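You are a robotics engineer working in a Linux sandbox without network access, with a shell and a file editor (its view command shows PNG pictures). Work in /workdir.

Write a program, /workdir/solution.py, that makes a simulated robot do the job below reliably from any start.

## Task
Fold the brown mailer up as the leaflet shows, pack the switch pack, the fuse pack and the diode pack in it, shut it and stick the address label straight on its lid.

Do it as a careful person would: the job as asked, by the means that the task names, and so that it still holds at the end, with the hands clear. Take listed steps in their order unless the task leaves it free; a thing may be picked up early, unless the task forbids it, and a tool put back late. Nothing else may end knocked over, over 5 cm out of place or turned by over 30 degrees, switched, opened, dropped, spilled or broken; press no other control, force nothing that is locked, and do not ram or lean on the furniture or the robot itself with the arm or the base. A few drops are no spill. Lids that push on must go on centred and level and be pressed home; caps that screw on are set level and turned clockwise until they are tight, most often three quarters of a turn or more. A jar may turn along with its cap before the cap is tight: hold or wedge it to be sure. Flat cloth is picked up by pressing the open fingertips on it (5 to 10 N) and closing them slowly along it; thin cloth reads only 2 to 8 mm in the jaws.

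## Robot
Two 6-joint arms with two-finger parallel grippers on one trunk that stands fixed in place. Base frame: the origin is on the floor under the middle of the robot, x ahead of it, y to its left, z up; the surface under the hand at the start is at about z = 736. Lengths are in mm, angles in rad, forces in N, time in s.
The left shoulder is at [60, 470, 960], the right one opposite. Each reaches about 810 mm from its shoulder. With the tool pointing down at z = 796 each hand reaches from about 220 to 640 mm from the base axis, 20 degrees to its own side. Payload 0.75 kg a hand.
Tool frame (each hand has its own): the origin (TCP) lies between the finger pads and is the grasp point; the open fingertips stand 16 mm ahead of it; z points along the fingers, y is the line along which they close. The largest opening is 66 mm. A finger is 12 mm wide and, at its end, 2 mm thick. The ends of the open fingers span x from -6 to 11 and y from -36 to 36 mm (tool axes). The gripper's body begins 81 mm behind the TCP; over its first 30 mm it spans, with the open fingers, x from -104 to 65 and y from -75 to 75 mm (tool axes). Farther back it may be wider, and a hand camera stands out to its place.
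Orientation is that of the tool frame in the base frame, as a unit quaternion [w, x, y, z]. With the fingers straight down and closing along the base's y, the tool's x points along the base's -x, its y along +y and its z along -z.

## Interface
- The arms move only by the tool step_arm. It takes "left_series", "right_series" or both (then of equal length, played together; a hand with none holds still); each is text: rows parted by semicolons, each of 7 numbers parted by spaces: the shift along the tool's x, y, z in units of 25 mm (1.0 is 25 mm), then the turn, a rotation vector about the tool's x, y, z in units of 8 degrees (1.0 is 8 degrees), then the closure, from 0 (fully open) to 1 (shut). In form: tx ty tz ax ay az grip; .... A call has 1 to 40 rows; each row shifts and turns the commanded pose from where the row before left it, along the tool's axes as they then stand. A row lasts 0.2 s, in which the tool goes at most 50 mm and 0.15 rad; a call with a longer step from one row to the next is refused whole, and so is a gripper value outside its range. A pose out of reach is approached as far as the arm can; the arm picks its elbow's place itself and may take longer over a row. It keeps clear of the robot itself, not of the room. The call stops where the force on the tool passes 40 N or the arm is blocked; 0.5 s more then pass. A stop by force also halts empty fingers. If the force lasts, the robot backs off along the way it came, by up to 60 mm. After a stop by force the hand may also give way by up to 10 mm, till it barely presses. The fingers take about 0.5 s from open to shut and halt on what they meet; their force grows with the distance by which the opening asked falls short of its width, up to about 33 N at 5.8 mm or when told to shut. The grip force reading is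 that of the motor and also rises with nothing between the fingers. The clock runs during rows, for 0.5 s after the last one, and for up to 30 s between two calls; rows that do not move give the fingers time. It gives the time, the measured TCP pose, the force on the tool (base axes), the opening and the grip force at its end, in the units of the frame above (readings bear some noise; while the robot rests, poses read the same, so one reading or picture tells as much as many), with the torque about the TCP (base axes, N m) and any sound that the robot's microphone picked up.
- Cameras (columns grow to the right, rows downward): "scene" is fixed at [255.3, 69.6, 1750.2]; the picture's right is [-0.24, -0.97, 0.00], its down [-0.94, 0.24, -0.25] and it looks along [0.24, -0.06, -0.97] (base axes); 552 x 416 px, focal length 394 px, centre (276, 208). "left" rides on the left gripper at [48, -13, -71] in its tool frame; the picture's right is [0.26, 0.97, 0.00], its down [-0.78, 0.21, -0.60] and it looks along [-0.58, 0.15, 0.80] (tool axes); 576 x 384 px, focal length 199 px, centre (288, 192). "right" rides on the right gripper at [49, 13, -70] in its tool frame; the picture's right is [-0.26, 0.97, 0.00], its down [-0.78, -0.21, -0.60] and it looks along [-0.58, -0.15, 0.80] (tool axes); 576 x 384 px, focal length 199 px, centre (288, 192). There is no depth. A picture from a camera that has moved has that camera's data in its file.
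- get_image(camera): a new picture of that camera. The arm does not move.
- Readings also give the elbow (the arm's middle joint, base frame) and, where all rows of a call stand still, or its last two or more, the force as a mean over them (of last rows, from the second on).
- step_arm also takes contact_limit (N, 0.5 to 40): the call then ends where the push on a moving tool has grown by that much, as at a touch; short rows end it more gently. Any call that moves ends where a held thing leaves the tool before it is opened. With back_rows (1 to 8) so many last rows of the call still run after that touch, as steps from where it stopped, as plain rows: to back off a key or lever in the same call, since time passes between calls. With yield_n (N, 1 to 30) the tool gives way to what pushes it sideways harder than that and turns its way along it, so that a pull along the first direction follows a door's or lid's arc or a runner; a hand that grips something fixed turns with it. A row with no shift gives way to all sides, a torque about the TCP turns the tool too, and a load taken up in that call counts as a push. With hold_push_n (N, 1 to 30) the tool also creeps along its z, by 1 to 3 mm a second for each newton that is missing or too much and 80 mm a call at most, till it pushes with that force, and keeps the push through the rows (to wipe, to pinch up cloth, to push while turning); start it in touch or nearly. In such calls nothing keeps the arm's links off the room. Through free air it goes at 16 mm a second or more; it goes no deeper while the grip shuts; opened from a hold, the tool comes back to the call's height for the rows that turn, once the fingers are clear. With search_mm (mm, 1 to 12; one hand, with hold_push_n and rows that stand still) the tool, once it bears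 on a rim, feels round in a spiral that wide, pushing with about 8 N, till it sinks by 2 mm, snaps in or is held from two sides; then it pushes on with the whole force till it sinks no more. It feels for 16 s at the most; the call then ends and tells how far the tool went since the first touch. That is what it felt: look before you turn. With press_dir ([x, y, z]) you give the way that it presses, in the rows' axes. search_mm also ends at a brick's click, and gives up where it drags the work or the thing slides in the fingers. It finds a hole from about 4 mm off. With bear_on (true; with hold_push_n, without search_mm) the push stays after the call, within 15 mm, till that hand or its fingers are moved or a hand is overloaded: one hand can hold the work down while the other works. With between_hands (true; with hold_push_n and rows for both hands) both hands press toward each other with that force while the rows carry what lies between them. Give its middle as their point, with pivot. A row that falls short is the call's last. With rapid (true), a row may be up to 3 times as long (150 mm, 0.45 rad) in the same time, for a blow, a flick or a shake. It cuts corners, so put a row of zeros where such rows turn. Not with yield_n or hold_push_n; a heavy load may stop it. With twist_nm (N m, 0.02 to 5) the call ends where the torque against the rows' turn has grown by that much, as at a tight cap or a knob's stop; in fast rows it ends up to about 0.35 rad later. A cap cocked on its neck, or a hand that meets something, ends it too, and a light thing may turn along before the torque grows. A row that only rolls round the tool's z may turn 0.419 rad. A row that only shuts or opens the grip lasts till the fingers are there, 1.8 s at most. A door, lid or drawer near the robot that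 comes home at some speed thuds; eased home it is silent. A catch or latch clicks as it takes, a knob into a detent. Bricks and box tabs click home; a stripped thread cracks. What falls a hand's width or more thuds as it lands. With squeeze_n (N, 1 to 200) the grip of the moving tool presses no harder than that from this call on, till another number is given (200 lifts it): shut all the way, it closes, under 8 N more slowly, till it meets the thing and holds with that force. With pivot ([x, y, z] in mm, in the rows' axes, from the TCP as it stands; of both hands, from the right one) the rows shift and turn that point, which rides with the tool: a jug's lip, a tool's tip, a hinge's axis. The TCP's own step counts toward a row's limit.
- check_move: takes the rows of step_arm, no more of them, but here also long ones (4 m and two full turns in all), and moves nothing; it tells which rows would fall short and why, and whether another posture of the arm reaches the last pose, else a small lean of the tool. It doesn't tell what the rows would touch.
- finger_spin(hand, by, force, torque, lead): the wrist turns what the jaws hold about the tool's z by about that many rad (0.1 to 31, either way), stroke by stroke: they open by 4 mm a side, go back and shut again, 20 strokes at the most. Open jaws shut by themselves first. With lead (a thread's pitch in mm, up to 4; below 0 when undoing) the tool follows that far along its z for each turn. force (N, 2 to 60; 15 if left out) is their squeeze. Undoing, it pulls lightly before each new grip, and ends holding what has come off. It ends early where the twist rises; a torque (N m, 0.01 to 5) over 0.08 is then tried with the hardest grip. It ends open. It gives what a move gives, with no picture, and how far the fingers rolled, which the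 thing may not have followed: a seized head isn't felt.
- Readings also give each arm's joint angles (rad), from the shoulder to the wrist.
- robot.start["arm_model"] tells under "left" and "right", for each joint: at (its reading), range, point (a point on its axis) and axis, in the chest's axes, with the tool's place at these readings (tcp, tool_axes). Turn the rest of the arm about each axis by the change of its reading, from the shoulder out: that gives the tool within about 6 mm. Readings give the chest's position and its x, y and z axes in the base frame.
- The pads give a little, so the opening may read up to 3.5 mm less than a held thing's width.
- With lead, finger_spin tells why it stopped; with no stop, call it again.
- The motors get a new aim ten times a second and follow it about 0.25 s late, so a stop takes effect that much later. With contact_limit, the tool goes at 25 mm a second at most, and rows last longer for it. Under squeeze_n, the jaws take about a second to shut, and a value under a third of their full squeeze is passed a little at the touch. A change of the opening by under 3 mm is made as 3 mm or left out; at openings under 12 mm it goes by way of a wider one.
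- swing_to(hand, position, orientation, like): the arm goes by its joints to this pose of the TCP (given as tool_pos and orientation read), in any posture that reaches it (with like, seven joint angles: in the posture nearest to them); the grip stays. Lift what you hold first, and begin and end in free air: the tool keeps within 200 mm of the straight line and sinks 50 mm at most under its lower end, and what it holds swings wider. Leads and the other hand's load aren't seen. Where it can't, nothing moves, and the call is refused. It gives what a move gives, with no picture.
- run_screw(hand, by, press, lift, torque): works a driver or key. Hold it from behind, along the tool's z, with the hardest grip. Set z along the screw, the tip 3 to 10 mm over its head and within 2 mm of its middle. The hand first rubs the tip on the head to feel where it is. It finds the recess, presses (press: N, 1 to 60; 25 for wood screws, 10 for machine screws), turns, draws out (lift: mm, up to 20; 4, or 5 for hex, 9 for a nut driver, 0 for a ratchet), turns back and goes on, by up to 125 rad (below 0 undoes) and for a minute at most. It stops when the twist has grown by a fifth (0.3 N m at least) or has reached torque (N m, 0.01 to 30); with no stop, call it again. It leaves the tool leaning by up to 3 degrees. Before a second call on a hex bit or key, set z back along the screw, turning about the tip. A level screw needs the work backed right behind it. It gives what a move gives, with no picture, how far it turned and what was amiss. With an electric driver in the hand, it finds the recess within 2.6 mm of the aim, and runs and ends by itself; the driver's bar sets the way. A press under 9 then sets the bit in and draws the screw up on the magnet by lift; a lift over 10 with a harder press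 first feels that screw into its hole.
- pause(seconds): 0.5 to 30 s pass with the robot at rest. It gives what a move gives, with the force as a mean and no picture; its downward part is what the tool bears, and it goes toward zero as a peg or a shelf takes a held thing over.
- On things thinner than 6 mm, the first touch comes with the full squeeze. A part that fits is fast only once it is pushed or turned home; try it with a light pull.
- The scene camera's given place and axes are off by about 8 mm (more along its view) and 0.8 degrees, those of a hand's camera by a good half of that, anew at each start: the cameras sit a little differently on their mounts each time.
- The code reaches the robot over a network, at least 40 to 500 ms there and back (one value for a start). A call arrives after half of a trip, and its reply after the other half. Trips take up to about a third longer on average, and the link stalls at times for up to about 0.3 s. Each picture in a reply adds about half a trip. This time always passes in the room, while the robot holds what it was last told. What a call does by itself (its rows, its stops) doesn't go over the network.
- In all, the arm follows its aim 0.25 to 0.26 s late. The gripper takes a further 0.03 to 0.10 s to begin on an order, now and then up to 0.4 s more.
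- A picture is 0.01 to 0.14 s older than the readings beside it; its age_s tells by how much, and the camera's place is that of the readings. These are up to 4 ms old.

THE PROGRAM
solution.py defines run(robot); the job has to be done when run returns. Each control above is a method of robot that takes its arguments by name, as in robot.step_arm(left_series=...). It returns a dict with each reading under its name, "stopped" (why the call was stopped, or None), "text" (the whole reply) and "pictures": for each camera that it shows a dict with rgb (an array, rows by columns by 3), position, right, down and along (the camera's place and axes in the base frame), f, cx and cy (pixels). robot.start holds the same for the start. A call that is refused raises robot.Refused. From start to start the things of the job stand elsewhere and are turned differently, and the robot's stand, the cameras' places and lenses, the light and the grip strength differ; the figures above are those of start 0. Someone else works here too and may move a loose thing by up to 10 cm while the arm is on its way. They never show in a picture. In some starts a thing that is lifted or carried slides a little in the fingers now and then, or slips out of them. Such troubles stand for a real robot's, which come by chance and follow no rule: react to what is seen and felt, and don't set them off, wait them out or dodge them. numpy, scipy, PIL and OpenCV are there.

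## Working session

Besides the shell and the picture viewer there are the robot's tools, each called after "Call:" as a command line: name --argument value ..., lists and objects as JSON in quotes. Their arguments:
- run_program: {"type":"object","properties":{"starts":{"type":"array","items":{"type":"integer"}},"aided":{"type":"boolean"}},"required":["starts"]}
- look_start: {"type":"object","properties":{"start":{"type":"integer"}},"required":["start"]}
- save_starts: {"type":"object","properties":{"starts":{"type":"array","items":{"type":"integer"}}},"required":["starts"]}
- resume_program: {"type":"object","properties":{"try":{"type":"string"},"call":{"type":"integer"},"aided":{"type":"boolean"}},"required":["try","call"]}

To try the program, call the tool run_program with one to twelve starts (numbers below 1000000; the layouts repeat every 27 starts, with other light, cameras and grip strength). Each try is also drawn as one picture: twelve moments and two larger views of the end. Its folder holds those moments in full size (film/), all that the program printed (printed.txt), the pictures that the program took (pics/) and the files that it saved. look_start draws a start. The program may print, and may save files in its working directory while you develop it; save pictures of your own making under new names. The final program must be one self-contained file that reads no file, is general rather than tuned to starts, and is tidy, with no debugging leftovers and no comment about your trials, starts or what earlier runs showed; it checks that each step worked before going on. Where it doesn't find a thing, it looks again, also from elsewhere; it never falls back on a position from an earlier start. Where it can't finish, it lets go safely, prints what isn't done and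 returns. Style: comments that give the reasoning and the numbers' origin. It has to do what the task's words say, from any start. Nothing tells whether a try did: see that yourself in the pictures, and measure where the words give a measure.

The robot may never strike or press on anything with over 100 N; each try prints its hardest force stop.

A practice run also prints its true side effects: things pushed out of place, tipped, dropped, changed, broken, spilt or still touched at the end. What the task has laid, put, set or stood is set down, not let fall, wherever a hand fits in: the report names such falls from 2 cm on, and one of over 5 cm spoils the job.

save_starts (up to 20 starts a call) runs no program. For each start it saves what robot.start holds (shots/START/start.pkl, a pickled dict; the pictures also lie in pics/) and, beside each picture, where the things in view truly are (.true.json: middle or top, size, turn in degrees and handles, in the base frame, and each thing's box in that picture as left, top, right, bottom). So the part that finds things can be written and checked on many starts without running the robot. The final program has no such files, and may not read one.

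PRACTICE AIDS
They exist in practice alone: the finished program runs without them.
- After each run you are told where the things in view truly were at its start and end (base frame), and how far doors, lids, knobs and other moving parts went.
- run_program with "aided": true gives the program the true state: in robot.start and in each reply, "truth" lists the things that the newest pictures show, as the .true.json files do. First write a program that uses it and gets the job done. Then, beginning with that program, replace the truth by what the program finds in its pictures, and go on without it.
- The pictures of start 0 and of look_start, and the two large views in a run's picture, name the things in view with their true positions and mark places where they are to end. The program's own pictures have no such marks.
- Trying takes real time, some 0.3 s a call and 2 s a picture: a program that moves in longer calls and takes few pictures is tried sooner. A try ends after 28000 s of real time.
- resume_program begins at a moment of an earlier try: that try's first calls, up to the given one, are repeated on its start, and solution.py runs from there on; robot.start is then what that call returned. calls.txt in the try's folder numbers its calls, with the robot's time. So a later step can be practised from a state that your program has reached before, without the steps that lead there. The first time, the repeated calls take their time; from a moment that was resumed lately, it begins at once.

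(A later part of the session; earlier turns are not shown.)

```bash
cd /workdir && cat > dev/wrap.py <<'E'
import glob,tokenize,io,ast
def wrap(text):
    done=set()
    while True:
        lines=text.split('\n'); toks=list(tokenize.generate_tokens(io.StringIO(text).readline))
        long=[i for i,l in enumerate(lines) if len(l)>120 and l not in done]
        if not long: return text
        i=long[0]; l=lines[i]; stack=[]; c=[]; prev=None
        for t in toks:
            if t.start[0]==i+1 and stack and prev and prev.end[0]==i+1:
                col=t.start[1]; ind=stack[-1]
                kind=0 if t.string=='for' else 0.3 if prev.string==',' else 0.6 if t.string in('if','else','and','or','&','|') else 0.9 if t.string in '+-' and l[t.end[1]:t.end[1]+1]==' ' else None
                if kind is not None and col<=121 and ind+len(l)-col<=120: c.append((len(stack)+kind-col/1000,col,ind))
            if t.type==tokenize.OP and t.string in '([{': stack.append(t.end[1])
            if t.type==tokenize.OP and t.string in ')]}': stack.pop()
            prev=t
        if c and min(c)[0]<2.5:
            _,col,ind=min(c); lines[i:i+1]=new=[l[:col].rstrip(),' '*ind+l[col:]]; text='\n'.join(lines); print('  ..'+new[0][-40:],'|',ind,new[1].strip()[:50])
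        else: done.add(l); print('HAND',l)
for f in sorted(glob.glob('src/*.py')):
    a=open(f).read(); b=wrap(a); assert ast.dump(ast.parse(a))==ast.dump(ast.parse(b)); open(f,'w').write(b)
E
python3 - <<'E'
exec(open('dev/ed.py').read())
f='src/45_shape.py'; s=open(f).read()
open(f,'w').write('''# ---------------------------------------------------------------------------
# Reading the mailer's shape
# ---------------------------------------------------------------------------

'''+s)
sub('30','''# zero the arm points straight up.  The lengths
# follow from the joints' places in robot.start["arm_model"].''','''# zero the arm points straight up.  The lengths follow from the joints' places in
# robot.start["arm_model"].''')
sub('55','''            gaps = np.minimum(key.shape.distance(balls[..., :3], [n for n in NAMES if n not in key.touching]) - hand[:, 3],
                              1.5 * (balls[..., 2] - hand[:, 3]))''','''            to_card = key.shape.distance(balls[..., :3], [n for n in NAMES if n not in key.touching])
            gaps = np.minimum(to_card - hand[:, 3], 1.5 * (balls[..., 2] - hand[:, 3]))''')
sub('55','''            shares = (gaps - 10) / 6 if key is keys[0] else (gaps + 1) / (np.minimum(0.17 * (TIP_Z - hand[:, 2]), 20) + 1)''','''            doubt = np.minimum(0.17 * (TIP_Z - hand[:, 2]), 20)
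            shares = (gaps - 10) / 6 if key is keys[0] else (gaps + 1) / (doubt + 1)''')
sub('55','''        return self.keeping(np.argsort(self.ways.cost + np.random.default_rng(0).uniform(0, 3, len(self.ways.cost)))[:count])''','''        luck = np.random.default_rng(0).uniform(0, 3, len(self.ways.cost))
        return self.keeping(np.argsort(self.ways.cost + luck)[:count])''')
sub('55','''        return [backed_off(on, 20, 25), backed_off(on, 0, 7), on._replace(push=on.push / 2), on, backed_off(on, 0, 7), backed_off(on, 20, 25)]''','''        far, near = backed_off(on, 20, 25), backed_off(on, 0, 7)
        return [far, near, on._replace(push=on.push / 2), on, near, far]''')
sub('55','''            return Key(under_edge(bent, name, ways, pitch @ ways.axes, rotate(pitch, -outward)), OPEN, bent, (name, hinge), **more)

        under = Key(touching(key(0).tool, ways.finger, OPEN, ways.spot + 10 * outward + 6 * Z, -Z), OPEN, tipped(shape), (name,), 40)''','''            tool = under_edge(bent, name, ways, pitch @ ways.axes, rotate(pitch, -outward))
            return Key(tool, OPEN, bent, (name, hinge), **more)

        entry = touching(key(0).tool, ways.finger, OPEN, ways.spot + 10 * outward + 6 * Z, -Z)
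        under = Key(entry, OPEN, tipped(shape), (name,), 40)''')
sub('55','''            return Key(placed(turn(axis, pitch) @ ways.axes, fingertip(ways.finger, gap), point), gap, bent, sandwich, **more)''','''            tool = placed(turn(axis, pitch) @ ways.axes, fingertip(ways.finger, gap), point)
            return Key(tool, gap, bent, sandwich, **more)''')
sub('55','''            return Key(under_edge(bent, name, ways, axes, axes[:, :3, 2] - FINGER_TAPER * across, gap), gap, bent, (name, base), 30)''','''            tool = under_edge(bent, name, ways, axes, axes[:, :3, 2] - FINGER_TAPER * across, gap)
            return Key(tool, gap, bent, (name, base), 30)''')
sub('55','''        off = arc[-1]._replace(tool=arc[-1].tool @ shift(np.outer(ways.finger, Y) * (OPEN - arc[-1].gap) / 2 - 8 * Z), gap=OPEN)''','''        aside = np.outer(ways.finger, Y) * (OPEN - arc[-1].gap) / 2
        off = arc[-1]._replace(tool=arc[-1].tool @ shift(aside - 8 * Z), gap=OPEN)''')
sub('55','''            point = apply(frame, ways.spot + (min(1.5 * share, 1) if out else 1) * slide - (off + FINGER_TAPER * heel) * ahead)''','''            slid = min(1.5 * share, 1) if out else 1
            point = apply(frame, ways.spot + slid * slide - (off + FINGER_TAPER * heel) * ahead)''')
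sub('58','''        strains[:, free] = np.maximum(self.crowding[free], hold_strain(room, arms, mailer.at(np.eye(4)), self.poses[free]))''','''        strains[:, free] = np.maximum(self.crowding[free],
                                      hold_strain(room, arms, mailer.at(np.eye(4)), self.poses[free]))''')
sub('58','''        links.append(np.c_[np.full(len(near), x.size), near, (self.apart(self.poses[near], self.start) + 1) * toll[near]])''','''        lengths = self.apart(self.poses[near], self.start) + 1
        links.append(np.c_[np.full(len(near), x.size), near, lengths * toll[near]])''')
sub('60','''        rim = apply(self.mailer.frames[EDGE_PANEL], EDGE_POINT - EDGE_NORMAL)[np.isin(NAMES, sum(map(carried_by, names), []))[EDGE_PANEL] & (EDGE_HINGE < 0)]''','''        cut = np.isin(NAMES, sum(map(carried_by, names), []))[EDGE_PANEL] & (EDGE_HINGE < 0)
        rim = apply(self.mailer.frames[EDGE_PANEL], EDGE_POINT - EDGE_NORMAL)[cut]''')
sub('70','''        return Task([rocking(shape, 'lid', spots_on('lid', (40, 80), (-30, 0, 30), CARD), {'bottom': shape.angles['back wall']}, 0)])
''','''        spots = spots_on('lid', (40, 80), (-30, 0, 30), CARD)
        return Task([rocking(shape, 'lid', spots, {'bottom': shape.angles['back wall']}, 0)])
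    spots = on_card((15, 45, 70), (74, 90)) + on_card((95, 112), [74])
''')
sub('70','''pressing(shape, on_card((15, 45, 70), (74, 90)) + on_card((95, 112), [74]), [last],''','''pressing(shape, spots, [last],''')
sub('70','''    return Task([sweeping(shape.bent({'front wall': 91}), name, ways, name, EAR_CREASE, 6, 84, [name, f'{side} back ear'], heel=16),
''','''    upright = shape.bent({'front wall': 91})
    return Task([sweeping(upright, name, ways, name, EAR_CREASE, 6, 84, [name, f'{side} back ear'], heel=16),
''')
sub('70','''    goals = {'bottom': 0, 'front wall': max(shape.slope('front wall'), 55)}, {'front wall': WALL_CREASE}, {'front wall': 88}
    return Task([pinching(shape, 'front wall', spots_on('front wall', 42, (-55, -28, 28, 55), MID), goals, 12, carried_by('back wall'))])''','''    name = 'front wall'
    goals = {'bottom': 0, name: max(shape.slope(name), 55)}, {name: WALL_CREASE}, {name: 88}
    spots = spots_on(name, 42, (-55, -28, 28, 55), MID)
    return Task([pinching(shape, name, spots, goals, 12, carried_by('back wall'))])''')
sub('80','''            worth = (remoteness(spots) > least) & (spots[:, 1, 3] > WORK_CENTRE[1]) & (self.mailer.distance(spots[:, :3, 3]) > 60)''','''            worth = ((remoteness(spots) > least) & (spots[:, 1, 3] > WORK_CENTRE[1])
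                     & (self.mailer.distance(spots[:, :3, 3]) > 60))''')
sub('80','''        for distance, name in sorted((remoteness(self.things[name]), name) for name in PACKS.keys() & self.things.keys()):
            self.want(name)
            if distance < WORK_RADIUS and (parts := self.new_place(name, taking(name, any_grips()), taking(name, pack_grips()),
                                                                   130, 360, partial(nuisance, least=distance + 55))):
                self.carry_over(name, *parts)''','''        for distance, name in sorted((remoteness(pose), name) for name, pose in self.things.items() if name in PACKS):
            if distance < WORK_RADIUS:
                self.want(name)
                strokes = taking(name, any_grips()), taking(name, pack_grips())
                if parts := self.new_place(name, *strokes, 130, 360, partial(nuisance, least=distance + 55)):
                    self.carry_over(name, *parts)''')
sub('80','''                self.arrange(stow_pack(name, pack_grips(), lambda arm, ways, stations: blocking(self.shape, stations, needed)))''','''                self.arrange(stow_pack(name, pack_grips(),
                                       lambda arm, ways, stations: blocking(self.shape, stations, needed)))''')
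sub('65','''            for count, ((carry, task, users, poses), cost) in itertools.product(range(len(track), least - 1, -1), zip(holds, costs)):''','''            counts = range(len(track), least - 1, -1)
            for count, ((carry, task, users, poses), cost) in itertools.product(counts, zip(holds, costs)):''')
sub('65','''        self.rig.move(*[Path(arm).through([arm.joints()], push=NO_PUSH).wait(gap=gap).wait(0.6 if gap else 0).by(8 * Z, 40)
                        .line(''','''        self.rig.move(*[Path(arm).through([arm.joints()], push=NO_PUSH).wait(gap=gap).wait(0.6 if gap else 0)
                        .by(8 * Z, 40).line(''')
sub('65','''                        self.lift_off(arm, gap=None if arm.load or tip[2] < self.rig.table_z + 20 else max(arm.gap, 20))''','''                        may_open = not arm.load and tip[2] >= self.rig.table_z + 20
                        self.lift_off(arm, gap=max(arm.gap, 20) if may_open else None)''')
sub('45','''# The ways in which the shape is varied: one hinge turns, alone or with the next one turning so that its panel keeps its slope.''','''# The ways in which the shape is varied: one hinge turns, alone or
# with the next one turning so that its panel keeps its slope.''')
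sub('60','''        """See how far these hinges have got toward the outcome.  A thorough look takes none of the others for granted."""''','''        """See how far these hinges have got toward the outcome.
        A thorough look takes none of the others for granted."""''')
E
grep -n "lengths" src/58*; python3 dev/wrap.py
```

```text
162:        lengths = self.apart(self.poses[near], self.start) + 1
163:        links.append(np.c_[np.full(len(near), x.size), near, lengths * toll[near]])
  ..    return [name | 12 for name in names if abs(mailer.angles[name]) > 8 
  ..s.spot) + (MID + 10 * FINGER_TAPER) * Z, | 24 -Z) @ shift(10 * Z)
  ..10), *arc, home, backed_off(home, 0, 8), | 16 backed_off(home, 30, 25)]
  ..hapes), push=press + lift * Z, speed=25) | 17 for k, bent in enumerate(shapes, 1)]
HAND         # The hand comes in level and wide open, so that the upper finger meets the flap from outside and far from the corner.
  ..2) * Y) @ k.tool, shape=tipped(k.shape)) | 28 for k in (near, arc[0]))
  ..lted._replace(gap=30.0, wait=0.6)], off, | 16 backed_off(off, 85, 0)]
  ..:-1], arc[-1]._replace(wait=dwell), off, | 16 backed_off(off, 65, 0)._replace(speed=50)]
  .. 66, 42, 36), key(83, 96, 75, OPEN, 30), | 16 key(90, 90, 80, OPEN, 26)]
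  ..me[-1]._replace(push=-14 * Z, wait=2.0), | 16 backed_off(home[-1], 30, 40)]
  ..0, slide_to=np.inf, force=0.0, heel=0.0, | 13 variants=()):
  ..1], arc[-1]._replace(wait=dwell), *home, | 16 backed_off(home[-1])]
  ..r name in NAMES if abs(angles[name]) > 9 | 30 for raised in carried_by(name)})
HAND         """Set the arms' errors so that the sightings agree, but for a few that may be false.  Gives the blank's pose."""
  ..arm, arm.joints() - arm.zero, view.pose, | 42 np.linalg.cholesky(np.linalg.inv(doubt)).T))
HAND         guesses = [mailer.bent({name: share * angle + (1 - share) * mailer.angles[name] for name, angle in outcome.items()})
  ..s) for part in zip(users, task.strokes)] | 17 for _, task, users, poses in holds]
  ..e @ hold, TIP) - apply(arm.tool(), TIP)) | 19 for arm, hold in holds.items()) > 14:
HAND         """Take the mailer along by a flap.  That is lifted a little, so that the arm's sag does not press it on the table."""
  ..-lift * Z, 30).wait(0.4, push=hold.push) | 32 for holder, hold in zip(holders, holds)])
  ..a} for a in (120, 145)], 3 * Y - 20 * Z, | 22 (32, 43, 54))
  .., 90]), (35, 40, 45, 50, 56), ALL_ROUND, | 20 follows=(15, 25, 35, 45))
  ..e), range(-28, 29, 4), stages), holder], | 16 lift=TIPPING * flat)
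  ..0, 6), on, slid, backed_off(slid, 0, 8), | 16 backed_off(slid, 45, 45)]
HAND # The arms can work together only with the mailer near this point; the flat blank reaches 270 mm from its bottom's middle.
  .. stroke, self.anchor(name)[None])).any() | 19 for arm in self.rig.arms)
HAND                           + (least_costs(room, arm, then, spots) + Stations.apart(spots, old) / 100 + nuisance(spots))[:, None]
  ..: 38, 'back wall': 38, 'front wall': 8}, | 15 lambda shape: shape.slope('front wall') > 22)
  ..t_wall, {'bottom': 0, 'front wall': 80}, | 15 past({'front wall': 65, **ears}))
  ..ide), {outer: 0, top: 80}, lambda shape, | 19 name=inner: shape.slope(name) > 62)
  ..ide=side), side_angles(side, 38, 84, 0), | 23 past({outer: 22}))
```

```bash
cd /workdir && python3 - <<'E'
exec(open('dev/ed.py').read())
sub('55','''        # The hand comes in level and wide open, so that the upper finger meets the flap from outside and far from the corner.''','''        # The hand comes in level and wide open, so that the upper finger
        # meets the flap from outside and far from the corner.''')
sub('55','''        tool = touching(ways.axes, 1, 0, apply(shape.frame[name], ways.spot) + (MID + 10 * FINGER_TAPER) * Z,
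                        -Z) @ shift(10 * Z)''','''        point = apply(shape.frame[name], ways.spot) + (MID + 10 * FINGER_TAPER) * Z
        tool = touching(ways.axes, 1, 0, point, -Z) @ shift(10 * Z)''')
sub('60','''but for a few that may be false.  Gives the blank's pose."""''','''but for a few that may be false.
        Gives the blank's pose."""''')
sub('60','''mailer.angles[name] for name, angle in outcome.items()})''','''mailer.angles[name]
                                for name, angle in outcome.items()})''')
sub('60','''                sightings.append(Sighting(arm, arm.joints() - arm.zero, view.pose,
                                          np.linalg.cholesky(np.linalg.inv(doubt)).T))''','''                weight = np.linalg.cholesky(np.linalg.inv(doubt)).T
                sightings.append(Sighting(arm, arm.joints() - arm.zero, view.pose, weight))''')
sub('65','''"""Take the mailer along by a flap.  That is lifted a little, so that the arm's sag does not press it on the table."""''','''"""Take the mailer along by a flap.
        That is lifted a little, so that the arm's sag does not press it on the table."""''')
sub('80','''# The arms can work together only with the mailer near this point; the flat blank reaches 270 mm from its bottom's middle.''','''# The arms can work together only with the mailer near this point.
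# The flat blank reaches 270 mm from its bottom's middle.''')
sub('80','''        costs = np.array([way_costs(room, arm, stroke, old[None]) + way_costs(room, arm, stroke, spots)
                          + (least_costs(room, arm, then, spots) + Stations.apart(spots, old) / 100 + nuisance(spots))[:, None]
                          for arm in self.rig.arms])''','''        bother = Stations.apart(spots, old) / 100 + nuisance(spots)
        costs = np.array([way_costs(room, arm, stroke, old[None]) + way_costs(room, arm, stroke, spots)
                          + (least_costs(room, arm, then, spots) + bother)[:, None] for arm in self.rig.arms])''')
sub('90','''{outer: 0, top: 80}, lambda shape,
                   name=inner:''','''{outer: 0, top: 80},
                   lambda shape, name=inner:''')
sub('45','''    return [name
            for name in names if abs(mailer.angles[name]) > 8 or (name == 'lid' and mailer.angles['back wall'] > 60)]''','''    raised = mailer.angles['back wall'] > 60
    return [name for name in names if abs(mailer.angles[name]) > 8 or (name == 'lid' and raised)]''')
sub('80','''        self.perform(self.engage(press_label(self.shape, self.label)))
        self.delivered.add('label')''','''        """Press the label on, and see that it has stayed where it was laid."""
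        self.perform(self.engage(press_label(self.shape, self.label)))
        self.park()
        self.look()
        score, pose = spot_closely(self.rig.view(), 'label', ON_CARD, self.mailer.pose @ self.label)
        if score < SURE:
            raise Setback('the label is no longer on the lid')
        self.label = inverse(self.mailer.pose) @ pose
        self.delivered.add('label')''')
sub('90','''        print('Not done: ' + ', '.join(left) + '.' if left else 'The mailer is packed, shut and labelled.')
''','''        print('Not done: ' + ', '.join(left) + '.' if left else 'The mailer is packed, shut and labelled.')
        if self.label is not None:
            print(f'The label is {abs(wrap(yaw_of(self.label), 180)):.0f} degrees off straight.')
''')
E
awk 'length>120{print FILENAME":"FNR": "$0}' src/*.py; cat src/58_planning.py | head -230
```

```text
# ---------------------------------------------------------------------------
# Planning: which arm, which way, and where the mailer has to lie for it
# ---------------------------------------------------------------------------
# A task is one stroke, or two for the two hands (the second mostly holds the
# mailer down).  A station is a pose of the mailer on the table.

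# mismatch tells from the two hands' spots what it costs to use them together.
# lift is how far the holding hand raises its part of the mailer while the other gets underneath.
Task = namedtuple('Task', 'strokes mismatch lift', defaults=(lambda a, b: 0, 0))
# anchor is the frame in which the stroke is told, if that is not the mailer's.
Part = namedtuple('Part', 'arm stroke way anchor', defaults=[None])
# The crowding up to which a station is aimed at, and up to which it will do once the mailer has got near it.
ROOMY, CRAMPED = 0.95, 1.16


def no_nearer_than(distance):
    return lambda a, b: np.where(norm(a - b) > distance, 0, np.inf)


def way_costs(room, arm, stroke, stations):
    """How awkward each way of the stroke is for the arm, by station and way; inf if it cannot be done."""
    wrists = np.array([apply(key.tool, -HAND * Z) for key in stroke.keys], np.float32)
    shoulders = apply(inverse(stations), arm.shoulder).astype(np.float32)
    station, way = np.nonzero(np.all([norm(w - shoulders[:, None]) < 598 for w in wrists], 0))
    strain, before = np.zeros(len(way)), None
    balls = SPARSE[4 * stroke.picking:]  # to pick a thing up, the fingers have to come near it
    for key in stroke.keys:
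        tool = stations[station] @ key.tool[way]
        q = arm.solve(tool)
        tip = apply(tool, fingertip(stroke.ways.finger[way], key.gap))
        # Each of these is 1 at its limit and 0 where there is room to spare.
        tight = [1 - joint_margin(q) / 0.12,
                 (35 - room.clearance(moved_balls(tool, hand_balls(key.gap, balls)))) / 25,
                 (25 - trunk_gap(arm.shoulder, tool)) / 15,
                 (abs(q - (q if before is None else before)).max(-1) - 0.5) / 0.4,
                 (40 - room.from_edge[room.cells(tip)]) / 25 * (tip[:, 2] < room.table_z + 8) * (not stroke.picking)]
        strain = np.max([strain, *tight], 0)
        station, way, strain, before = (values[strain < 1] for values in (station, way, strain, q))
    costs = np.full((len(stations), len(stroke.ways.cost)), np.inf)
    # The arms were calibrated with the forearm rolled by up to 1.6 rad, and an arm that is
    # nearly straight has little say in how hard it pushes.
    costs[station, way] = (stroke.ways.cost[way] + 4 * strain ** 2 + 0.3 * before[:, 3] ** 2
                           + 5 * np.maximum(0.9 - before[:, 2], 0) ** 2)
    if stroke.toll and len(way):
        station, way = np.unique(station), np.unique(way)
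        costs[np.ix_(station, way)] += stroke.toll(arm, some(stroke.ways, way), stations[station])
    return costs


def least_costs(room, arm, stroke, stations):
    """The cost of the best way at each station, worked out in portions that take little memory."""
    portions = np.array_split(stations, 1 + len(stations) * len(stroke.ways.cost) // 50000)
    return np.concatenate([way_costs(room, arm, stroke, portion).min(1, initial=np.inf) for portion in portions])


def holding_costs(room, arm, stroke, track):
    """The same for keeping hold from the start of a track up to each of its poses.  No joint may flip on the way."""
    costs = way_costs(room, arm, stroke, track)
    costs[1:][abs(np.diff(arm.solve(track[:, None] @ stroke.keys[2].tool), axis=0)).max(-1) > 0.6] = np.inf
    return np.maximum.accumulate(costs)


def swept_balls(arm, stroke, ways, station):
    """The room that the arm takes in the course of each of these ways."""
    keys = stroke.keys[::-1][::1 + len(stroke.keys) // 8]
    return np.concatenate([arm.balls(arm.solve(station @ key.tool[ways]), key.gap, SPARSE) for key in keys], -2)


def cheapest(costs, count):
    order = np.argsort(costs)[:count]
    return order[np.isfinite(costs[order])]


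def pair_up(arms, task, costs, stations):
    """The cheapest ways that keep the arms clear of each other at all these stations.  Gives the cost and the parts."""
    strokes = task.strokes
    # A little chance in the short list keeps it from being all of one kind.
    ways = [cheapest(c + np.random.default_rng(0).uniform(0, 3, len(c)), 100) for c in costs]
    if not all(map(len, ways)):
        return np.inf, None
    if len(strokes) == 1:
        return costs[0].min(), [Part(arms[0], strokes[0], costs[0].argmin())]
    total = (costs[0][ways[0], None] + costs[1][ways[1]]
             + task.mismatch(strokes[0].ways.spot[ways[0], None], strokes[1].ways.spot[ways[1]]))
    first, second = ([swept_balls(*part, station).astype(np.float32) for station in stations]
                     for part in zip(arms, strokes, ways))
    best = (np.inf, None)
    for k, row in enumerate(total):
        worth = np.flatnonzero(row < best[0])
        if len(worth):
            apart = np.min([balls_apart(a[k], b[worth]) for a, b in zip(first, second)], 0)
            row = row[worth] + np.where(apart > 10, 4 * np.maximum((35 - apart) / 25, 0) ** 2, np.inf)
            if row.min() < best[0]:
                best = (row.min(), list(map(Part, arms, strokes, (ways[0][k], ways[1][worth[row.argmin()]]))))
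    return best


def has_room(room, task, stations, limit):
    """Whether the mailer can go through the task's shapes at these stations."""
    return np.all([room.crowding(key.shape, stations) < limit for key in task.strokes[0].keys[2::3]], 0)


def cast_task(room, arms, task, station):
    """Share a task out among the arms.  Gives the cost and the parts."""
    if not has_room(room, task, station[None], CRAMPED):
        return np.inf, None
    return min((pair_up(order, task, [way_costs(room, *part, station[None])[0] for part in zip(order, task.strokes)],
                        [station]) for order in (arms, arms[::-1])), key=lambda option: option[0])


def drag_spots(shape):
    """Where fingertips can press the mailer to drag it: on small panels that lie flat on the table, or on the
    shut box.  Also gives how far apart two of them have to be to turn it, and a spot near its centre of mass."""
    if shape.shut:
        return rectangle_corners((130, 72), BOX_HEIGHT), 140.0, BOX_HEIGHT * Z
    spots = [shape.corners(name).mean(0) * LEVEL + CARD * Z for name in NAMES
             if shape.corners(name)[:, 2].max() < 6 and name.endswith(('ear', 'wing', 'er wall'))]
    return np.reshape(spots, (-1, 3)), 240.0, np.array([0, 80 if shape.angles['bottom'] > 5 else 25, CARD])


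def hold_strain(room, arms, shape, stations):
    """Roughly how hard it is to shift and to turn the mailer at these stations: from 0 (easy) to 1 (impossible)."""
    towing = np.full(len(stations), np.inf)
    for count, stroke, arm in itertools.product((4, 24), handles(shape), arms[::-1]):
        dear = towing > 3
        towing[dear] = np.minimum(towing[dear], least_costs(room, arm, stroke.thinned(count), stations[dear]))
    spots, spread, _ = drag_spots(shape)
    there = apply(stations[:, None], spots)
    left, right = np.maximum([(norm((there - shoulder) * LEVEL) - 600) / 60 for shoulder in SHOULDER.values()],
                             np.maximum((45 - room.from_edge[room.cells(there)]) / 25, 0.25))
    a, b = np.nonzero(norm(spots - spots[:, None]) > spread)
    turning = np.minimum(np.clip(towing / 6 - 0.5, 0, 1), np.maximum(left[:, a], right[:, b]).min(1, initial=1))
    return np.minimum(turning, np.minimum(left, right).min(1, initial=1)), turning


class Stations:
    """A grid of stations, and the shortest way to slide the mailer to each of them."""

    TICKS = np.arange(200, 621, 20.0), np.arange(-420, 161, 20.0), np.arange(0, 360, 10.0)
    LEVER = 2.5  # mm of sliding that a degree of turning counts as

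    def __init__(self, room, arms, mailer, shunned=()):
        self.room, self.arms, self.start = room, arms, mailer.pose
        x, y, yaw = np.meshgrid(*self.TICKS, indexing='ij')
        self.poses = lying(x, y, room.table_z, yaw).reshape(-1, 4, 4)
        self.crowding = np.concatenate([room.crowding(mailer, part) for part in np.array_split(self.poses, 30)])
        free, strains = self.crowding < 1, np.ones((2, x.size))
        strains[:, free] = np.maximum(self.crowding[free],
                                      hold_strain(room, arms, mailer.at(np.eye(4)), self.poses[free]))
        for pose in shunned:
            strains[1, self.apart(self.poses, pose) < 36] = 1
        toll, turning_toll = np.where(strains < 1, 1 + 30 * strains ** 2, np.inf)
        self.crowding = strains[0]
        index = np.arange(x.size).reshape(x.shape)
        links = []
        for step in itertools.product((-1, 0, 1), repeat=3):
            a, b = index.ravel(), np.roll(index, step, (0, 1, 2)).ravel()
            length = self.apart(self.poses[a], self.poses[b])
            tolls = np.maximum(turning_toll[a], turning_toll[b]) if step[2] else toll[b]
            links.append(np.c_[a, b, length * np.where(length > 0, tolls, 0)][length < 40])
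        near = np.flatnonzero(self.apart(self.poses, self.start) < 36)
        lengths = self.apart(self.poses[near], self.start) + 1
        links.append(np.c_[np.full(len(near), x.size), near, lengths * toll[near]])
        a, b, length = np.concatenate(links).T
        use = np.isfinite(length) & (length > 0)
        graph = sparse.csr_matrix((length[use], (a[use].astype(int), b[use].astype(int))), (x.size + 1,) * 2)
        effort, self.previous = dijkstra(graph, indices=x.size, return_predecessors=True)
        self.effort = effort[:-1]

    @classmethod
    def apart(cls, a, b):
        return np.hypot(norm(a[..., :2, 3] - b[..., :2, 3]), cls.LEVER * wrap(yaw_of(a) - yaw_of(b)))

    @classmethod
    def in_steps(cls, track, step):
        return np.concatenate([track[:1]] + [between(a, b, np.linspace(0, 1, int(cls.apart(a, b) / step) + 2)[1:])
                                             for a, b in zip(track, track[1:])])

    def track(self, goal):
        """The poses on the way from the start to a station."""
        if goal == len(self.poses):
            return self.start[None]
        return np.concatenate([self.track(self.previous[goal]), self.poses[[goal]]])

    def best_for(self, tasks, random, beyond):
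        """A station beyond that distance which serves the first of the tasks and as many as possible of
        those after it, or None.  Mostly a sample of the stations and of the ways is enough to find one."""
        open_to = np.flatnonzero(np.isfinite(self.effort) & (self.apart(self.poses, self.start) >= beyond))
        for tasks, station_count, way_count in zip(itertools.tee(tasks), (1500, None), (60, 300)):
            rounds = self.short_lists(tasks, random.permutation(open_to)[:station_count], way_count)
            merits = {}
            for _, stations in rounds:
                for rank, station in enumerate(stations[:way_count]):
                    # Neighbours in rank are much alike, so once a station has passed, only a few more are tested.
                    if station not in merits and (rank ** 0.5 in range(8) or np.isinf([*merits.values()]).all()):
                        merits[station] = self.merit(station, [task for task, _ in rounds])
            if np.isfinite([*merits.values()]).any() and (len(rounds[0][1]) > 10 or not station_count):
                return max(merits, key=merits.get)
        return None

    def own_costs(self, stations):
        return self.effort[stations] / 200 + 6 * self.crowding[stations] ** 2

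    def short_lists(self, tasks, stations, way_count):
        """For each task, the cheapest stations that serve it and those before it, if each arm is taken by itself."""
        costs, rounds = self.own_costs(stations), []
        for task in tasks:
            alone = np.array([[least_costs(self.room, arm, stroke.thinned(way_count), self.poses[stations])
                               for stroke in task.strokes] for arm in self.arms])
            costs = costs + (alone[:, 0] + alone[::-1, 1:].sum(1)).min(0)
            keep = cheapest(costs, 10 * way_count)
            keep = keep[has_room(self.room, task, self.poses[stations[keep]], ROOMY)][:400] if len(keep) else keep
            if not len(keep):
                break
            stations, costs = stations[keep], costs[keep]
            rounds.append((task, stations))
        return rounds

    def merit(self, station, tasks):
        """What a station is worth for as many of the tasks as both arms together can do there."""
        costs = (cast_task(self.room, self.arms, task, self.poses[station])[0] for task in tasks)
        gains = np.cumsum([9 - cost for cost in itertools.takewhile(np.isfinite, costs)])
        return max(gains, default=-np.inf) - self.own_costs(station)
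```

```bash
cd /workdir && ./all.sh x_job 3 26 2>&1 | tail -8 | cut -c1-200; python3 build.py final && python3 -c "import solution; print('ok')" && wc solution.py && cp solution.py /tmp/final_157.py
```

```text
3:d3t5s0 26:d1t8s0 
ok
  2953  19064 154041 solution.py
```

Call:
run_program --starts '[189,190,191,192,193,194,195,196,197,198,199,200]'

```text
start 189: the program ran to its end; ended at 1365 s after 691 calls; force stops 1, the hardest at 40 N; side effects: none; picture: runs/157_start189/film.png
truly, at the start (base frame, mm): brown mailer middle [406.0, -111.0, 748.0], turned -129.0 degrees; switch pack middle [404.0, 105.0, 754.0], turned 121.0 degrees; brown mailer inside top [409.0, -113.0, 749.0], turned -129.0 degrees; fuse pack middle [424.0, 185.0, 754.0], turned -158.0 degrees; diode pack middle [598.0, 109.0, 754.0], turned -28.0 degrees; address label middle [674.0, 129.0, 822.0], turned -113.0 degrees; brown mailer right front ear middle [279.0, -140.0, 748.0], turned to -0.0 degrees (shut 90.0, open 0.0); brown mailer right outer wall middle [334.0, -200.0, 748.0], turned to -0.0 degrees (shut 90.0, open 0.0); brown mailer front wall middle [342.0, -59.0, 748.0], turned to 0.0 degrees (shut 90.0, open 0.0); brown mailer right wall top middle [312.0, -228.0, 748.0], turned to -0.0 degrees (shut 90.0, open 0.0); brown mailer right inner wall middle [291.0, -254.0, 748.0], turned to -0.0 degrees (shut 90.0, open 0.0); brown mailer right back ear middle [405.0, -242.0, 748.0], turned to 0.0 degrees (shut 90.0, open 0.0); brown mailer back wall middle [471.0, -163.0, 748.0], turned to -0.0 degrees (shut 90.0, open 0.0); brown mailer left front ear middle [407.0, 20.0, 748.0], turned to -0.0 degrees (shut 90.0, open 0.0); brown mailer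 left outer wall middle [479.0, -21.0, 748.0], turned to -0.0 degrees (shut 90.0, open 0.0); brown mailer right lid wing middle [474.0, -288.0, 748.0], turned to 0.0 degrees (shut 90.0, open 0.0)
truly, at the end (base frame, mm): address label middle [423.0, -152.0, 810.0], turned -132.0 degrees; thumb screw middle [447.0, -608.0, 805.0], turned -99.0 degrees; thumb screw middle [425.0, -748.0, 805.0], turned -99.0 degrees; case cover middle [446.0, -710.0, 806.0], turned -99.0 degrees; torch body middle [446.0, -710.0, 783.0], turned -99.0 degrees; grip clip middle [498.0, -683.0, 790.0], turned -99.0 degrees; scrap tray middle [277.0, -882.0, 759.0], turned -99.0 degrees; dead battery middle [473.0, -920.0, 761.0], turned -93.0 degrees
truly, parts that move: brown mailer right front ear turns from 90 (shut) to 0 (open) degrees: -0 at the start, -1.8 to 122.8 on the way, 89.4 at the end; brown mailer right outer wall turns from 90 (shut) to 0 (open) degrees: -0 at the start, -0 to 90.4 on the way, 89.6 at the end; brown mailer front wall turns from 90 (shut) to 0 (open) degrees: 0 at the start, -0.9 to 135.9 on the way, 89.2 at the end; brown mailer right wall top turns from 90 (shut) to 0 (open) degrees: -0 at the start, -0 to 140.1 on the way, 82.4 at the end; brown mailer right inner wall turns from 90 (shut) to 0 (open) degrees: -0 at the start, -0 to 100.9 on the way, 96.9 at the end; brown mailer right back ear turns from 90 (shut) to 0 (open) degrees: 0 at the start, -0.9 to 146 on the way, 89.5 at the end; brown mailer back wall turns from 90 (shut) to 0 (open) degrees: -0 at the start, -0 to 139.5 on the way, 91.2 at the end; brown mailer left front ear turns from 90 (shut) to 0 (open) degrees: -0 at the start, -1.8 to 127.3 on the way, 89.4 at the end
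While trying to tip the blank up: a move was cut short (stopped in row 30 (left hand): the force on the tool passed ).
The mailer is packed, shut and labelled.
The label is 1 degrees off straight.

start 190: the program ran to its end; ended at 1783 s after 720 calls; force stops 0; side effects: none; picture: runs/157_start190/film.png
truly, at the start (base frame, mm): brown mailer middle [359.0, -201.0, 742.0], turned -116.0 degrees; switch pack middle [248.0, 161.0, 749.0], turned -8.0 degrees; brown mailer inside top [362.0, -203.0, 744.0], turned -116.0 degrees; fuse pack middle [252.0, -14.0, 749.0], turned -22.0 degrees; diode pack middle [378.0, 100.0, 749.0], turned -116.0 degrees; address label middle [458.0, 163.0, 816.0], turned -57.0 degrees; brown mailer back wall middle [434.0, -237.0, 742.0], turned to -0.0 degrees (shut 90.0, open 0.0); brown mailer left outer wall middle [409.0, -97.0, 742.0], turned to -0.0 degrees (shut 90.0, open 0.0); brown mailer front wall middle [284.0, -165.0, 742.0], turned to 0.0 degrees (shut 90.0, open 0.0); brown mailer left back ear middle [477.0, -144.0, 742.0], turned to 0.0 degrees (shut 90.0, open 0.0); brown mailer left front ear middle [330.0, -73.0, 742.0], turned to -0.0 degrees (shut 90.0, open 0.0); brown mailer left wall top middle [424.0, -66.0, 742.0], turned to -0.0 degrees (shut 90.0, open 0.0); brown mailer right outer wall middle [309.0, -305.0, 742.0], turned to -0.0 degrees (shut 90.0, open 0.0); brown mailer right back ear middle [388.0, -329.0, 742.0], turned to 0.0 degrees (shut 90.0, open 0.0); brown mailer left inner wall middle [438.0, -35.0, 742.0], turned to -0.0 degrees (shut 90.0, open 0.0); brown mailer right front ear middle [241.0, -258.0, 742.0], turned to -0.0 degrees (shut 90.0, open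 0.0)
truly, at the end (base frame, mm): address label middle [487.0, -110.0, 805.0], turned -140.0 degrees; thumb screw middle [462.0, -595.0, 799.0], turned -82.0 degrees; thumb screw middle [481.0, -736.0, 799.0], turned -82.0 degrees; case cover middle [490.0, -695.0, 800.0], turned -82.0 degrees; torch body middle [490.0, -695.0, 778.0], turned -82.0 degrees; grip clip middle [532.0, -653.0, 784.0], turned -82.0 degrees; label feeder middle [509.0, 195.0, 778.0], turned -57.0 degrees; scrap tray middle [378.0, -907.0, 753.0], turned -82.0 degrees
truly, parts that move: brown mailer back wall turns from 90 (shut) to 0 (open) degrees: -0 at the start, -0 to 137.3 on the way, 91.2 at the end; brown mailer left outer wall turns from 90 (shut) to 0 (open) degrees: -0 at the start, -0.1 to 90.4 on the way, 89.6 at the end; brown mailer front wall turns from 90 (shut) to 0 (open) degrees: 0 at the start, 0 to 137.2 on the way, 89.2 at the end; brown mailer left back ear turns from 90 (shut) to 0 (open) degrees: 0 at the start, -1.1 to 146.3 on the way, 89.4 at the end; brown mailer left front ear turns from 90 (shut) to 0 (open) degrees: -0 at the start, -3.2 to 127.3 on the way, 89.4 at the end; brown mailer left wall top turns from 90 (shut) to 0 (open) degrees: -0 at the start, -0.1 to 146.6 on the way, 94.8 at the end; brown mailer right outer wall turns from 90 (shut) to 0 (open) degrees: -0 at the start, -0 to 90.3 on the way, 89.6 at the end; brown mailer right back ear turns from 90 (shut) to 0 (open) degrees: 0 at the start, -3.8 to 142.8 on the way, 89.5 at the end
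The mailer is packed, shut and labelled.
The label is 2 degrees off straight.

start 191: the program ran to its end; ended at 1512 s after 629 calls; force stops 0; side effects: none; picture: runs/157_start191/film.png
truly, at the start (base frame, mm): brown mailer middle [334.0, -116.0, 746.0], turned -86.0 degrees; switch pack middle [418.0, 158.0, 752.0], turned 167.0 degrees; brown mailer inside top [338.0, -116.0, 747.0], turned -86.0 degrees; fuse pack middle [510.0, 154.0, 752.0], turned 154.0 degrees; diode pack middle [340.0, 193.0, 752.0], turned -176.0 degrees; address label middle [586.0, 145.0, 820.0], turned -88.0 degrees; brown mailer back wall middle [417.0, -110.0, 746.0], turned to -0.0 degrees (shut 90.0, open 0.0); brown mailer front wall middle [251.0, -123.0, 746.0], turned to 0.0 degrees (shut 90.0, open 0.0); brown mailer right outer wall middle [343.0, -231.0, 746.0], turned to -0.0 degrees (shut 90.0, open 0.0); brown mailer left outer wall middle [325.0, -2.0, 746.0], turned to -0.0 degrees (shut 90.0, open 0.0); brown mailer right back ear middle [423.0, -212.0, 746.0], turned to 0.0 degrees (shut 90.0, open 0.0); brown mailer right front ear middle [260.0, -225.0, 746.0], turned to -0.0 degrees (shut 90.0, open 0.0); brown mailer left back ear middle [407.0, -8.0, 746.0], turned to 0.0 degrees (shut 90.0, open 0.0); brown mailer left front ear middle [244.0, -21.0, 746.0], turned to -0.0 degrees (shut 90.0, open 0.0); brown mailer right wall top middle [345.0, -266.0, 746.0], turned to -0.0 degrees (shut 90.0, open 0.0); brown mailer left wall top middle [322.0, 33.0, 746.0], turned to -0.0 degrees (shut 90.0, open 0.0)
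truly, at the end (base frame, mm): address label middle [395.0, -168.0, 808.0], turned -132.0 degrees; thumb screw middle [288.0, -681.0, 803.0], turned -104.0 degrees; thumb screw middle [322.0, -543.0, 803.0], turned -104.0 degrees; case cover middle [312.0, -645.0, 804.0], turned -104.0 degrees; grip clip middle [367.0, -622.0, 788.0], turned -104.0 degrees; torch body middle [312.0, -645.0, 781.0], turned -104.0 degrees; dead battery middle [323.0, -856.0, 759.0], turned -98.0 degrees; scrap tray middle [130.0, -802.0, 757.0], turned -104.0 degrees; leaflet middle [591.0, -720.0, 877.0], turned -104.0 degrees
truly, parts that move: brown mailer back wall turns from 90 (shut) to 0 (open) degrees: -0 at the start, -0 to 138.5 on the way, 91.2 at the end; brown mailer front wall turns from 90 (shut) to 0 (open) degrees: 0 at the start, -0.6 to 136.4 on the way, 89.2 at the end; brown mailer right outer wall turns from 90 (shut) to 0 (open) degrees: -0 at the start, -0 to 90.4 on the way, 89.6 at the end; brown mailer left outer wall turns from 90 (shut) to 0 (open) degrees: -0 at the start, -0 to 90.4 on the way, 89.6 at the end; brown mailer right back ear turns from 90 (shut) to 0 (open) degrees: 0 at the start, -5.6 to 147.7 on the way, 89.5 at the end; brown mailer right front ear turns from 90 (shut) to 0 (open) degrees: -0 at the start, -2.3 to 126.3 on the way, 89.5 at the end; brown mailer left back ear turns from 90 (shut) to 0 (open) degrees: 0 at the start, -1 to 140.4 on the way, 89.4 at the end; brown mailer left front ear turns from 90 (shut) to 0 (open) degrees: -0 at the start, -2.3 to 123.8 on the way, 89.4 at the end
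While trying to pack the fuse pack: the fingers have not closed squarely on the fuse pack.
The mailer is packed, shut and labelled.
The label is 3 degrees off straight.

start 192: the program ran to its end; ended at 1380 s after 660 calls; force stops 0; side effects: none; picture: runs/157_start192/film.png
truly, at the start (base frame, mm): brown mailer middle [373.0, -90.0, 736.0], turned 127.0 degrees; switch pack middle [294.0, 248.0, 742.0], turned -71.0 degrees; brown mailer inside top [370.0, -92.0, 737.0], turned 127.0 degrees; fuse pack middle [308.0, 144.0, 742.0], turned -93.0 degrees; diode pack middle [429.0, 169.0, 742.0], turned 143.0 degrees; address label middle [493.0, 155.0, 809.0], turned -92.0 degrees; brown mailer right outer wall middle [304.0, 2.0, 736.0], turned to -0.0 degrees (shut 90.0, open 0.0); brown mailer front wall middle [439.0, -40.0, 736.0], turned to 0.0 degrees (shut 90.0, open 0.0); brown mailer right front ear middle [376.0, 41.0, 736.0], turned to -0.0 degrees (shut 90.0, open 0.0); brown mailer back wall middle [307.0, -140.0, 736.0], turned to -0.0 degrees (shut 90.0, open 0.0); brown mailer right wall top middle [283.0, 30.0, 736.0], turned to -0.0 degrees (shut 90.0, open 0.0); brown mailer right back ear middle [246.0, -57.0, 736.0], turned to 0.0 degrees (shut 90.0, open 0.0); brown mailer right inner wall middle [262.0, 57.0, 736.0], turned to -0.0 degrees (shut 90.0, open 0.0); brown mailer left outer wall middle [442.0, -182.0, 736.0], turned to -0.0 degrees (shut 90.0, open 0.0); brown mailer left front ear middle [500.0, -122.0, 736.0], turned to -0.0 degrees (shut 90.0, open 0.0); brown mailer left back ear middle [370.0, -221.0, 736.0], turned to 0.0 degrees (shut 90.0, open 0.0)
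truly, at the end (base frame, mm): address label middle [416.0, -154.0, 799.0], turned -133.0 degrees; thumb screw middle [278.0, -677.0, 793.0], turned -99.0 degrees; thumb screw middle [301.0, -537.0, 793.0], turned -99.0 degrees; case cover middle [299.0, -640.0, 794.0], turned -99.0 degrees; grip clip middle [351.0, -612.0, 777.0], turned -99.0 degrees; torch body middle [299.0, -640.0, 771.0], turned -99.0 degrees; dead battery middle [327.0, -849.0, 749.0], turned -93.0 degrees; leaflet middle [583.0, -692.0, 867.0], turned -99.0 degrees; scrap tray middle [130.0, -811.0, 747.0], turned -99.0 degrees
truly, parts that move: brown mailer right outer wall turns from 90 (shut) to 0 (open) degrees: -0 at the start, -0.3 to 90.3 on the way, 89.6 at the end; brown mailer front wall turns from 90 (shut) to 0 (open) degrees: 0 at the start, -0.1 to 136.2 on the way, 89.3 at the end; brown mailer right front ear turns from 90 (shut) to 0 (open) degrees: -0 at the start, -2.1 to 126.1 on the way, 89.4 at the end; brown mailer back wall turns from 90 (shut) to 0 (open) degrees: -0 at the start, -0 to 139.7 on the way, 91.2 at the end; brown mailer right wall top turns from 90 (shut) to 0 (open) degrees: -0 at the start, -0 to 139.3 on the way, 82.9 at the end; brown mailer right back ear turns from 90 (shut) to 0 (open) degrees: 0 at the start, -7.2 to 142.6 on the way, 89.5 at the end; brown mailer right inner wall turns from 90 (shut) to 0 (open) degrees: -0 at the start, -0 to 99.6 on the way, 96.4 at the end; brown mailer left outer wall turns from 90 (shut) to 0 (open) degrees: -0 at the start, -0 to 90.4 on the way, 89.6 at the end
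The mailer is packed, shut and labelled.
The label is 1 degrees off straight.

start 193: the program ran to its end; ended at 1757 s after 739 calls; force stops 0; side effects: none; picture: runs/157_start193/film.png
truly, at the start (base frame, mm): brown mailer middle [489.0, -13.0, 751.0], turned -41.0 degrees; switch pack middle [248.0, 195.0, 757.0], turned 121.0 degrees; brown mailer inside top [492.0, -10.0, 752.0], turned -41.0 degrees; fuse pack middle [587.0, 286.0, 757.0], turned -130.0 degrees; diode pack middle [346.0, 277.0, 757.0], turned -25.0 degrees; address label middle [461.0, 338.0, 825.0], turned -44.0 degrees; brown mailer left front ear middle [358.0, -8.0, 751.0], turned to -0.0 degrees (shut 90.0, open 0.0); brown mailer left outer wall middle [402.0, 62.0, 751.0], turned to -0.0 degrees (shut 90.0, open 0.0); brown mailer front wall middle [435.0, -76.0, 751.0], turned to 0.0 degrees (shut 90.0, open 0.0); brown mailer left wall top middle [376.0, 85.0, 751.0], turned to -0.0 degrees (shut 90.0, open 0.0); brown mailer left inner wall middle [350.0, 107.0, 751.0], turned to -0.0 degrees (shut 90.0, open 0.0); brown mailer left back ear middle [465.0, 116.0, 751.0], turned to 0.0 degrees (shut 90.0, open 0.0); brown mailer right front ear middle [514.0, -141.0, 751.0], turned to -0.0 degrees (shut 90.0, open 0.0); brown mailer back wall middle [544.0, 50.0, 751.0], turned to -0.0 degrees (shut 90.0, open 0.0); label feeder middle [503.0, 381.0, 787.0], turned -44.0 degrees; brown mailer right outer wall middle [577.0, -88.0, 751.0], turned to -0.0 degrees (shut 90.0, open 0.0)
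truly, at the end (base frame, mm): brown mailer middle [481.0, -54.0, 751.0], turned -133.0 degrees; address label middle [472.0, -69.0, 813.0], turned -132.0 degrees; label feeder middle [503.0, 381.0, 787.0], turned -44.0 degrees
truly, parts that move: brown mailer left front ear turns from 90 (shut) to 0 (open) degrees: -0 at the start, -1.2 to 132.2 on the way, 89.4 at the end; brown mailer left outer wall turns from 90 (shut) to 0 (open) degrees: -0 at the start, -0 to 90.3 on the way, 89.6 at the end; brown mailer front wall turns from 90 (shut) to 0 (open) degrees: 0 at the start, -0.3 to 135 on the way, 89.2 at the end; brown mailer left wall top turns from 90 (shut) to 0 (open) degrees: -0 at the start, -0.1 to 148 on the way, 89.7 at the end; brown mailer left inner wall turns from 90 (shut) to 0 (open) degrees: -0 at the start, -0 to 106.3 on the way, 89.6 at the end; brown mailer left back ear turns from 90 (shut) to 0 (open) degrees: 0 at the start, -1 to 147.6 on the way, 89.4 at the end; brown mailer right front ear turns from 90 (shut) to 0 (open) degrees: -0 at the start, -1.3 to 129.9 on the way, 89.4 at the end; brown mailer back wall turns from 90 (shut) to 0 (open) degrees: -0 at the start, -0 to 139.3 on the way, 91.2 at the end
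The mailer is packed, shut and labelled.
The label is 0 degrees off straight.

start 194: the program ran to its end; ended at 1359 s after 664 calls; force stops 0; side effects: none; picture: runs/157_start194/film.png
truly, at the start (base frame, mm): brown mailer middle [483.0, -221.0, 745.0], turned -131.0 degrees; switch pack middle [357.0, 49.0, 752.0], turned 148.0 degrees; brown mailer inside top [486.0, -223.0, 747.0], turned -131.0 degrees; fuse pack middle [453.0, 124.0, 752.0], turned 171.0 degrees; diode pack middle [320.0, 213.0, 752.0], turned -158.0 degrees; address label middle [577.0, 152.0, 819.0], turned -78.0 degrees; brown mailer front wall middle [421.0, -167.0, 745.0], turned to 0.0 degrees (shut 90.0, open 0.0); brown mailer right front ear middle [355.0, -245.0, 745.0], turned to -0.0 degrees (shut 90.0, open 0.0); brown mailer left front ear middle [488.0, -90.0, 745.0], turned to -0.0 degrees (shut 90.0, open 0.0); brown mailer right outer wall middle [408.0, -308.0, 745.0], turned to -0.0 degrees (shut 90.0, open 0.0); brown mailer left outer wall middle [558.0, -133.0, 745.0], turned to -0.0 degrees (shut 90.0, open 0.0); brown mailer right wall top middle [386.0, -334.0, 745.0], turned to -0.0 degrees (shut 90.0, open 0.0); brown mailer left wall top middle [581.0, -107.0, 745.0], turned to -0.0 degrees (shut 90.0, open 0.0); brown mailer back wall middle [546.0, -275.0, 745.0], turned to -0.0 degrees (shut 90.0, open 0.0); brown mailer right inner wall middle [364.0, -360.0, 745.0], turned to -0.0 degrees (shut 90.0, open 0.0); brown mailer right back ear middle [478.0, -352.0, 745.0], turned to 0.0 degrees (shut 90.0, open 0.0)
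truly, at the end (base frame, mm): address label middle [430.0, -160.0, 808.0], turned -130.0 degrees; thumb screw middle [514.0, -593.0, 802.0], turned -87.0 degrees; thumb screw middle [522.0, -735.0, 802.0], turned -87.0 degrees; case cover middle [534.0, -694.0, 803.0], turned -87.0 degrees; torch body middle [534.0, -694.0, 780.0], turned -87.0 degrees; grip clip middle [579.0, -655.0, 787.0], turned -87.0 degrees; scrap tray middle [406.0, -898.0, 756.0], turned -87.0 degrees
truly, parts that move: brown mailer front wall turns from 90 (shut) to 0 (open) degrees: 0 at the start, 0 to 136.6 on the way, 89.2 at the end; brown mailer right front ear turns from 90 (shut) to 0 (open) degrees: -0 at the start, -2.6 to 128.4 on the way, 89.4 at the end; brown mailer left front ear turns from 90 (shut) to 0 (open) degrees: -0 at the start, -2.6 to 143.1 on the way, 89.4 at the end; brown mailer right outer wall turns from 90 (shut) to 0 (open) degrees: -0 at the start, -0 to 90.4 on the way, 89.6 at the end; brown mailer left outer wall turns from 90 (shut) to 0 (open) degrees: -0 at the start, -0 to 90.4 on the way, 89.6 at the end; brown mailer right wall top turns from 90 (shut) to 0 (open) degrees: -0 at the start, -0.1 to 140.4 on the way, 84.7 at the end; brown mailer left wall top turns from 90 (shut) to 0 (open) degrees: -0 at the start, -0.1 to 145.3 on the way, 94.8 at the end; brown mailer back wall turns from 90 (shut) to 0 (open) degrees: -0 at the start, -0 to 139.4 on the way, 91.2 at the end
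The mailer is packed, shut and labelled.
The label is 1 degrees off straight.

start 195: the program ran to its end; ended at 1280 s after 586 calls; force stops 0; side effects: none; picture: runs/157_start195/film.png
truly, at the start (base frame, mm): brown mailer middle [338.0, -195.0, 739.0], turned -117.0 degrees; switch pack middle [288.0, 94.0, 746.0], turned 85.0 degrees; brown mailer inside top [341.0, -197.0, 741.0], turned -117.0 degrees; fuse pack middle [426.0, 105.0, 746.0], turned 38.0 degrees; diode pack middle [302.0, 19.0, 746.0], turned -14.0 degrees; address label middle [504.0, 43.0, 813.0], turned -66.0 degrees; brown mailer front wall middle [264.0, -157.0, 739.0], turned to 0.0 degrees (shut 90.0, open 0.0); brown mailer left front ear middle [313.0, -67.0, 739.0], turned to -0.0 degrees (shut 90.0, open 0.0); brown mailer left outer wall middle [391.0, -93.0, 739.0], turned to -0.0 degrees (shut 90.0, open 0.0); brown mailer back wall middle [411.0, -233.0, 739.0], turned to -0.0 degrees (shut 90.0, open 0.0); brown mailer left wall top middle [407.0, -62.0, 739.0], turned to -0.0 degrees (shut 90.0, open 0.0); brown mailer left back ear middle [457.0, -142.0, 739.0], turned to 0.0 degrees (shut 90.0, open 0.0); brown mailer right front ear middle [218.0, -249.0, 739.0], turned to -0.0 degrees (shut 90.0, open 0.0); brown mailer right outer wall middle [285.0, -297.0, 739.0], turned to -0.0 degrees (shut 90.0, open 0.0); brown mailer left inner wall middle [422.0, -32.0, 739.0], turned to -0.0 degrees (shut 90.0, open 0.0); brown mailer right back ear middle [363.0, -324.0, 739.0], turned to 0.0 degrees (shut 90.0, open 0.0)
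truly, at the end (base frame, mm): brown mailer middle [373.0, -320.0, 761.0], turned 149.0 degrees; switch pack middle [288.0, 94.0, 746.0], turned 85.0 degrees; brown mailer inside top [370.0, -324.0, 761.0], turned 149.0 degrees; fuse pack middle [426.0, 105.0, 746.0], turned 38.0 degrees; diode pack middle [361.0, 138.0, 746.0], turned -153.0 degrees; address label middle [504.0, 43.0, 813.0], turned -66.0 degrees; thumb screw middle [425.0, -698.0, 796.0], turned -93.0 degrees; brown mailer tuck flap middle [249.0, -523.0, 740.0], turned to 0.3 degrees (shut 90.0, open 0.0); brown mailer left lid wing middle [370.0, -506.0, 740.0], turned to 0.2 degrees (shut 90.0, open 0.0); case cover middle [435.0, -800.0, 797.0], turned -93.0 degrees; brown mailer lid middle [289.0, -456.0, 740.0], turned to -1.2 degrees (shut 90.0, open 0.0); thumb screw middle [418.0, -839.0, 796.0], turned -93.0 degrees; grip clip middle [484.0, -767.0, 781.0], turned -93.0 degrees; torch body middle [435.0, -800.0, 775.0], turned -93.0 degrees; brown mailer right lid wing middle [208.0, -407.0, 740.0], turned to -1.2 degrees (shut 90.0, open 0.0); brown mailer left back ear middle [420.0, -439.0, 740.0], turned to 0.2 degrees (shut 90.0, open 0.0)
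truly, parts that move: brown mailer front wall turns from 90 (shut) to 0 (open) degrees: 0 at the start, 0 to 136 on the way, 76.8 at the end; brown mailer left front ear turns from 90 (shut) to 0 (open) degrees: -0 at the start, -1.9 to 0.1 on the way, -0.2 at the end; brown mailer left outer wall turns from 90 (shut) to 0 (open) degrees: -0 at the start, -0 to 1.2 on the way, -0 at the end; brown mailer back wall turns from 90 (shut) to 0 (open) degrees: -0 at the start, -0 to 36.8 on the way, 24.6 at the end; brown mailer left wall top turns from 90 (shut) to 0 (open) degrees: -0 at the start, -0.6 to 0.1 on the way, -0.6 at the end; brown mailer left back ear turns from 90 (shut) to 0 (open) degrees: 0 at the start, 0 to 0.2 on the way, 0.2 at the end; brown mailer right front ear turns from 90 (shut) to 0 (open) degrees: -0 at the start, -1.9 to 4.2 on the way, 0 at the end; brown mailer right outer wall turns from 90 (shut) to 0 (open) degrees: -0 at the start, -0 to 1.1 on the way, 0 at the end
While trying to fold the back wall: there is no place on the table where the arms can do this.
While trying to roll the right side in: there is no place on the table where the arms can do this.
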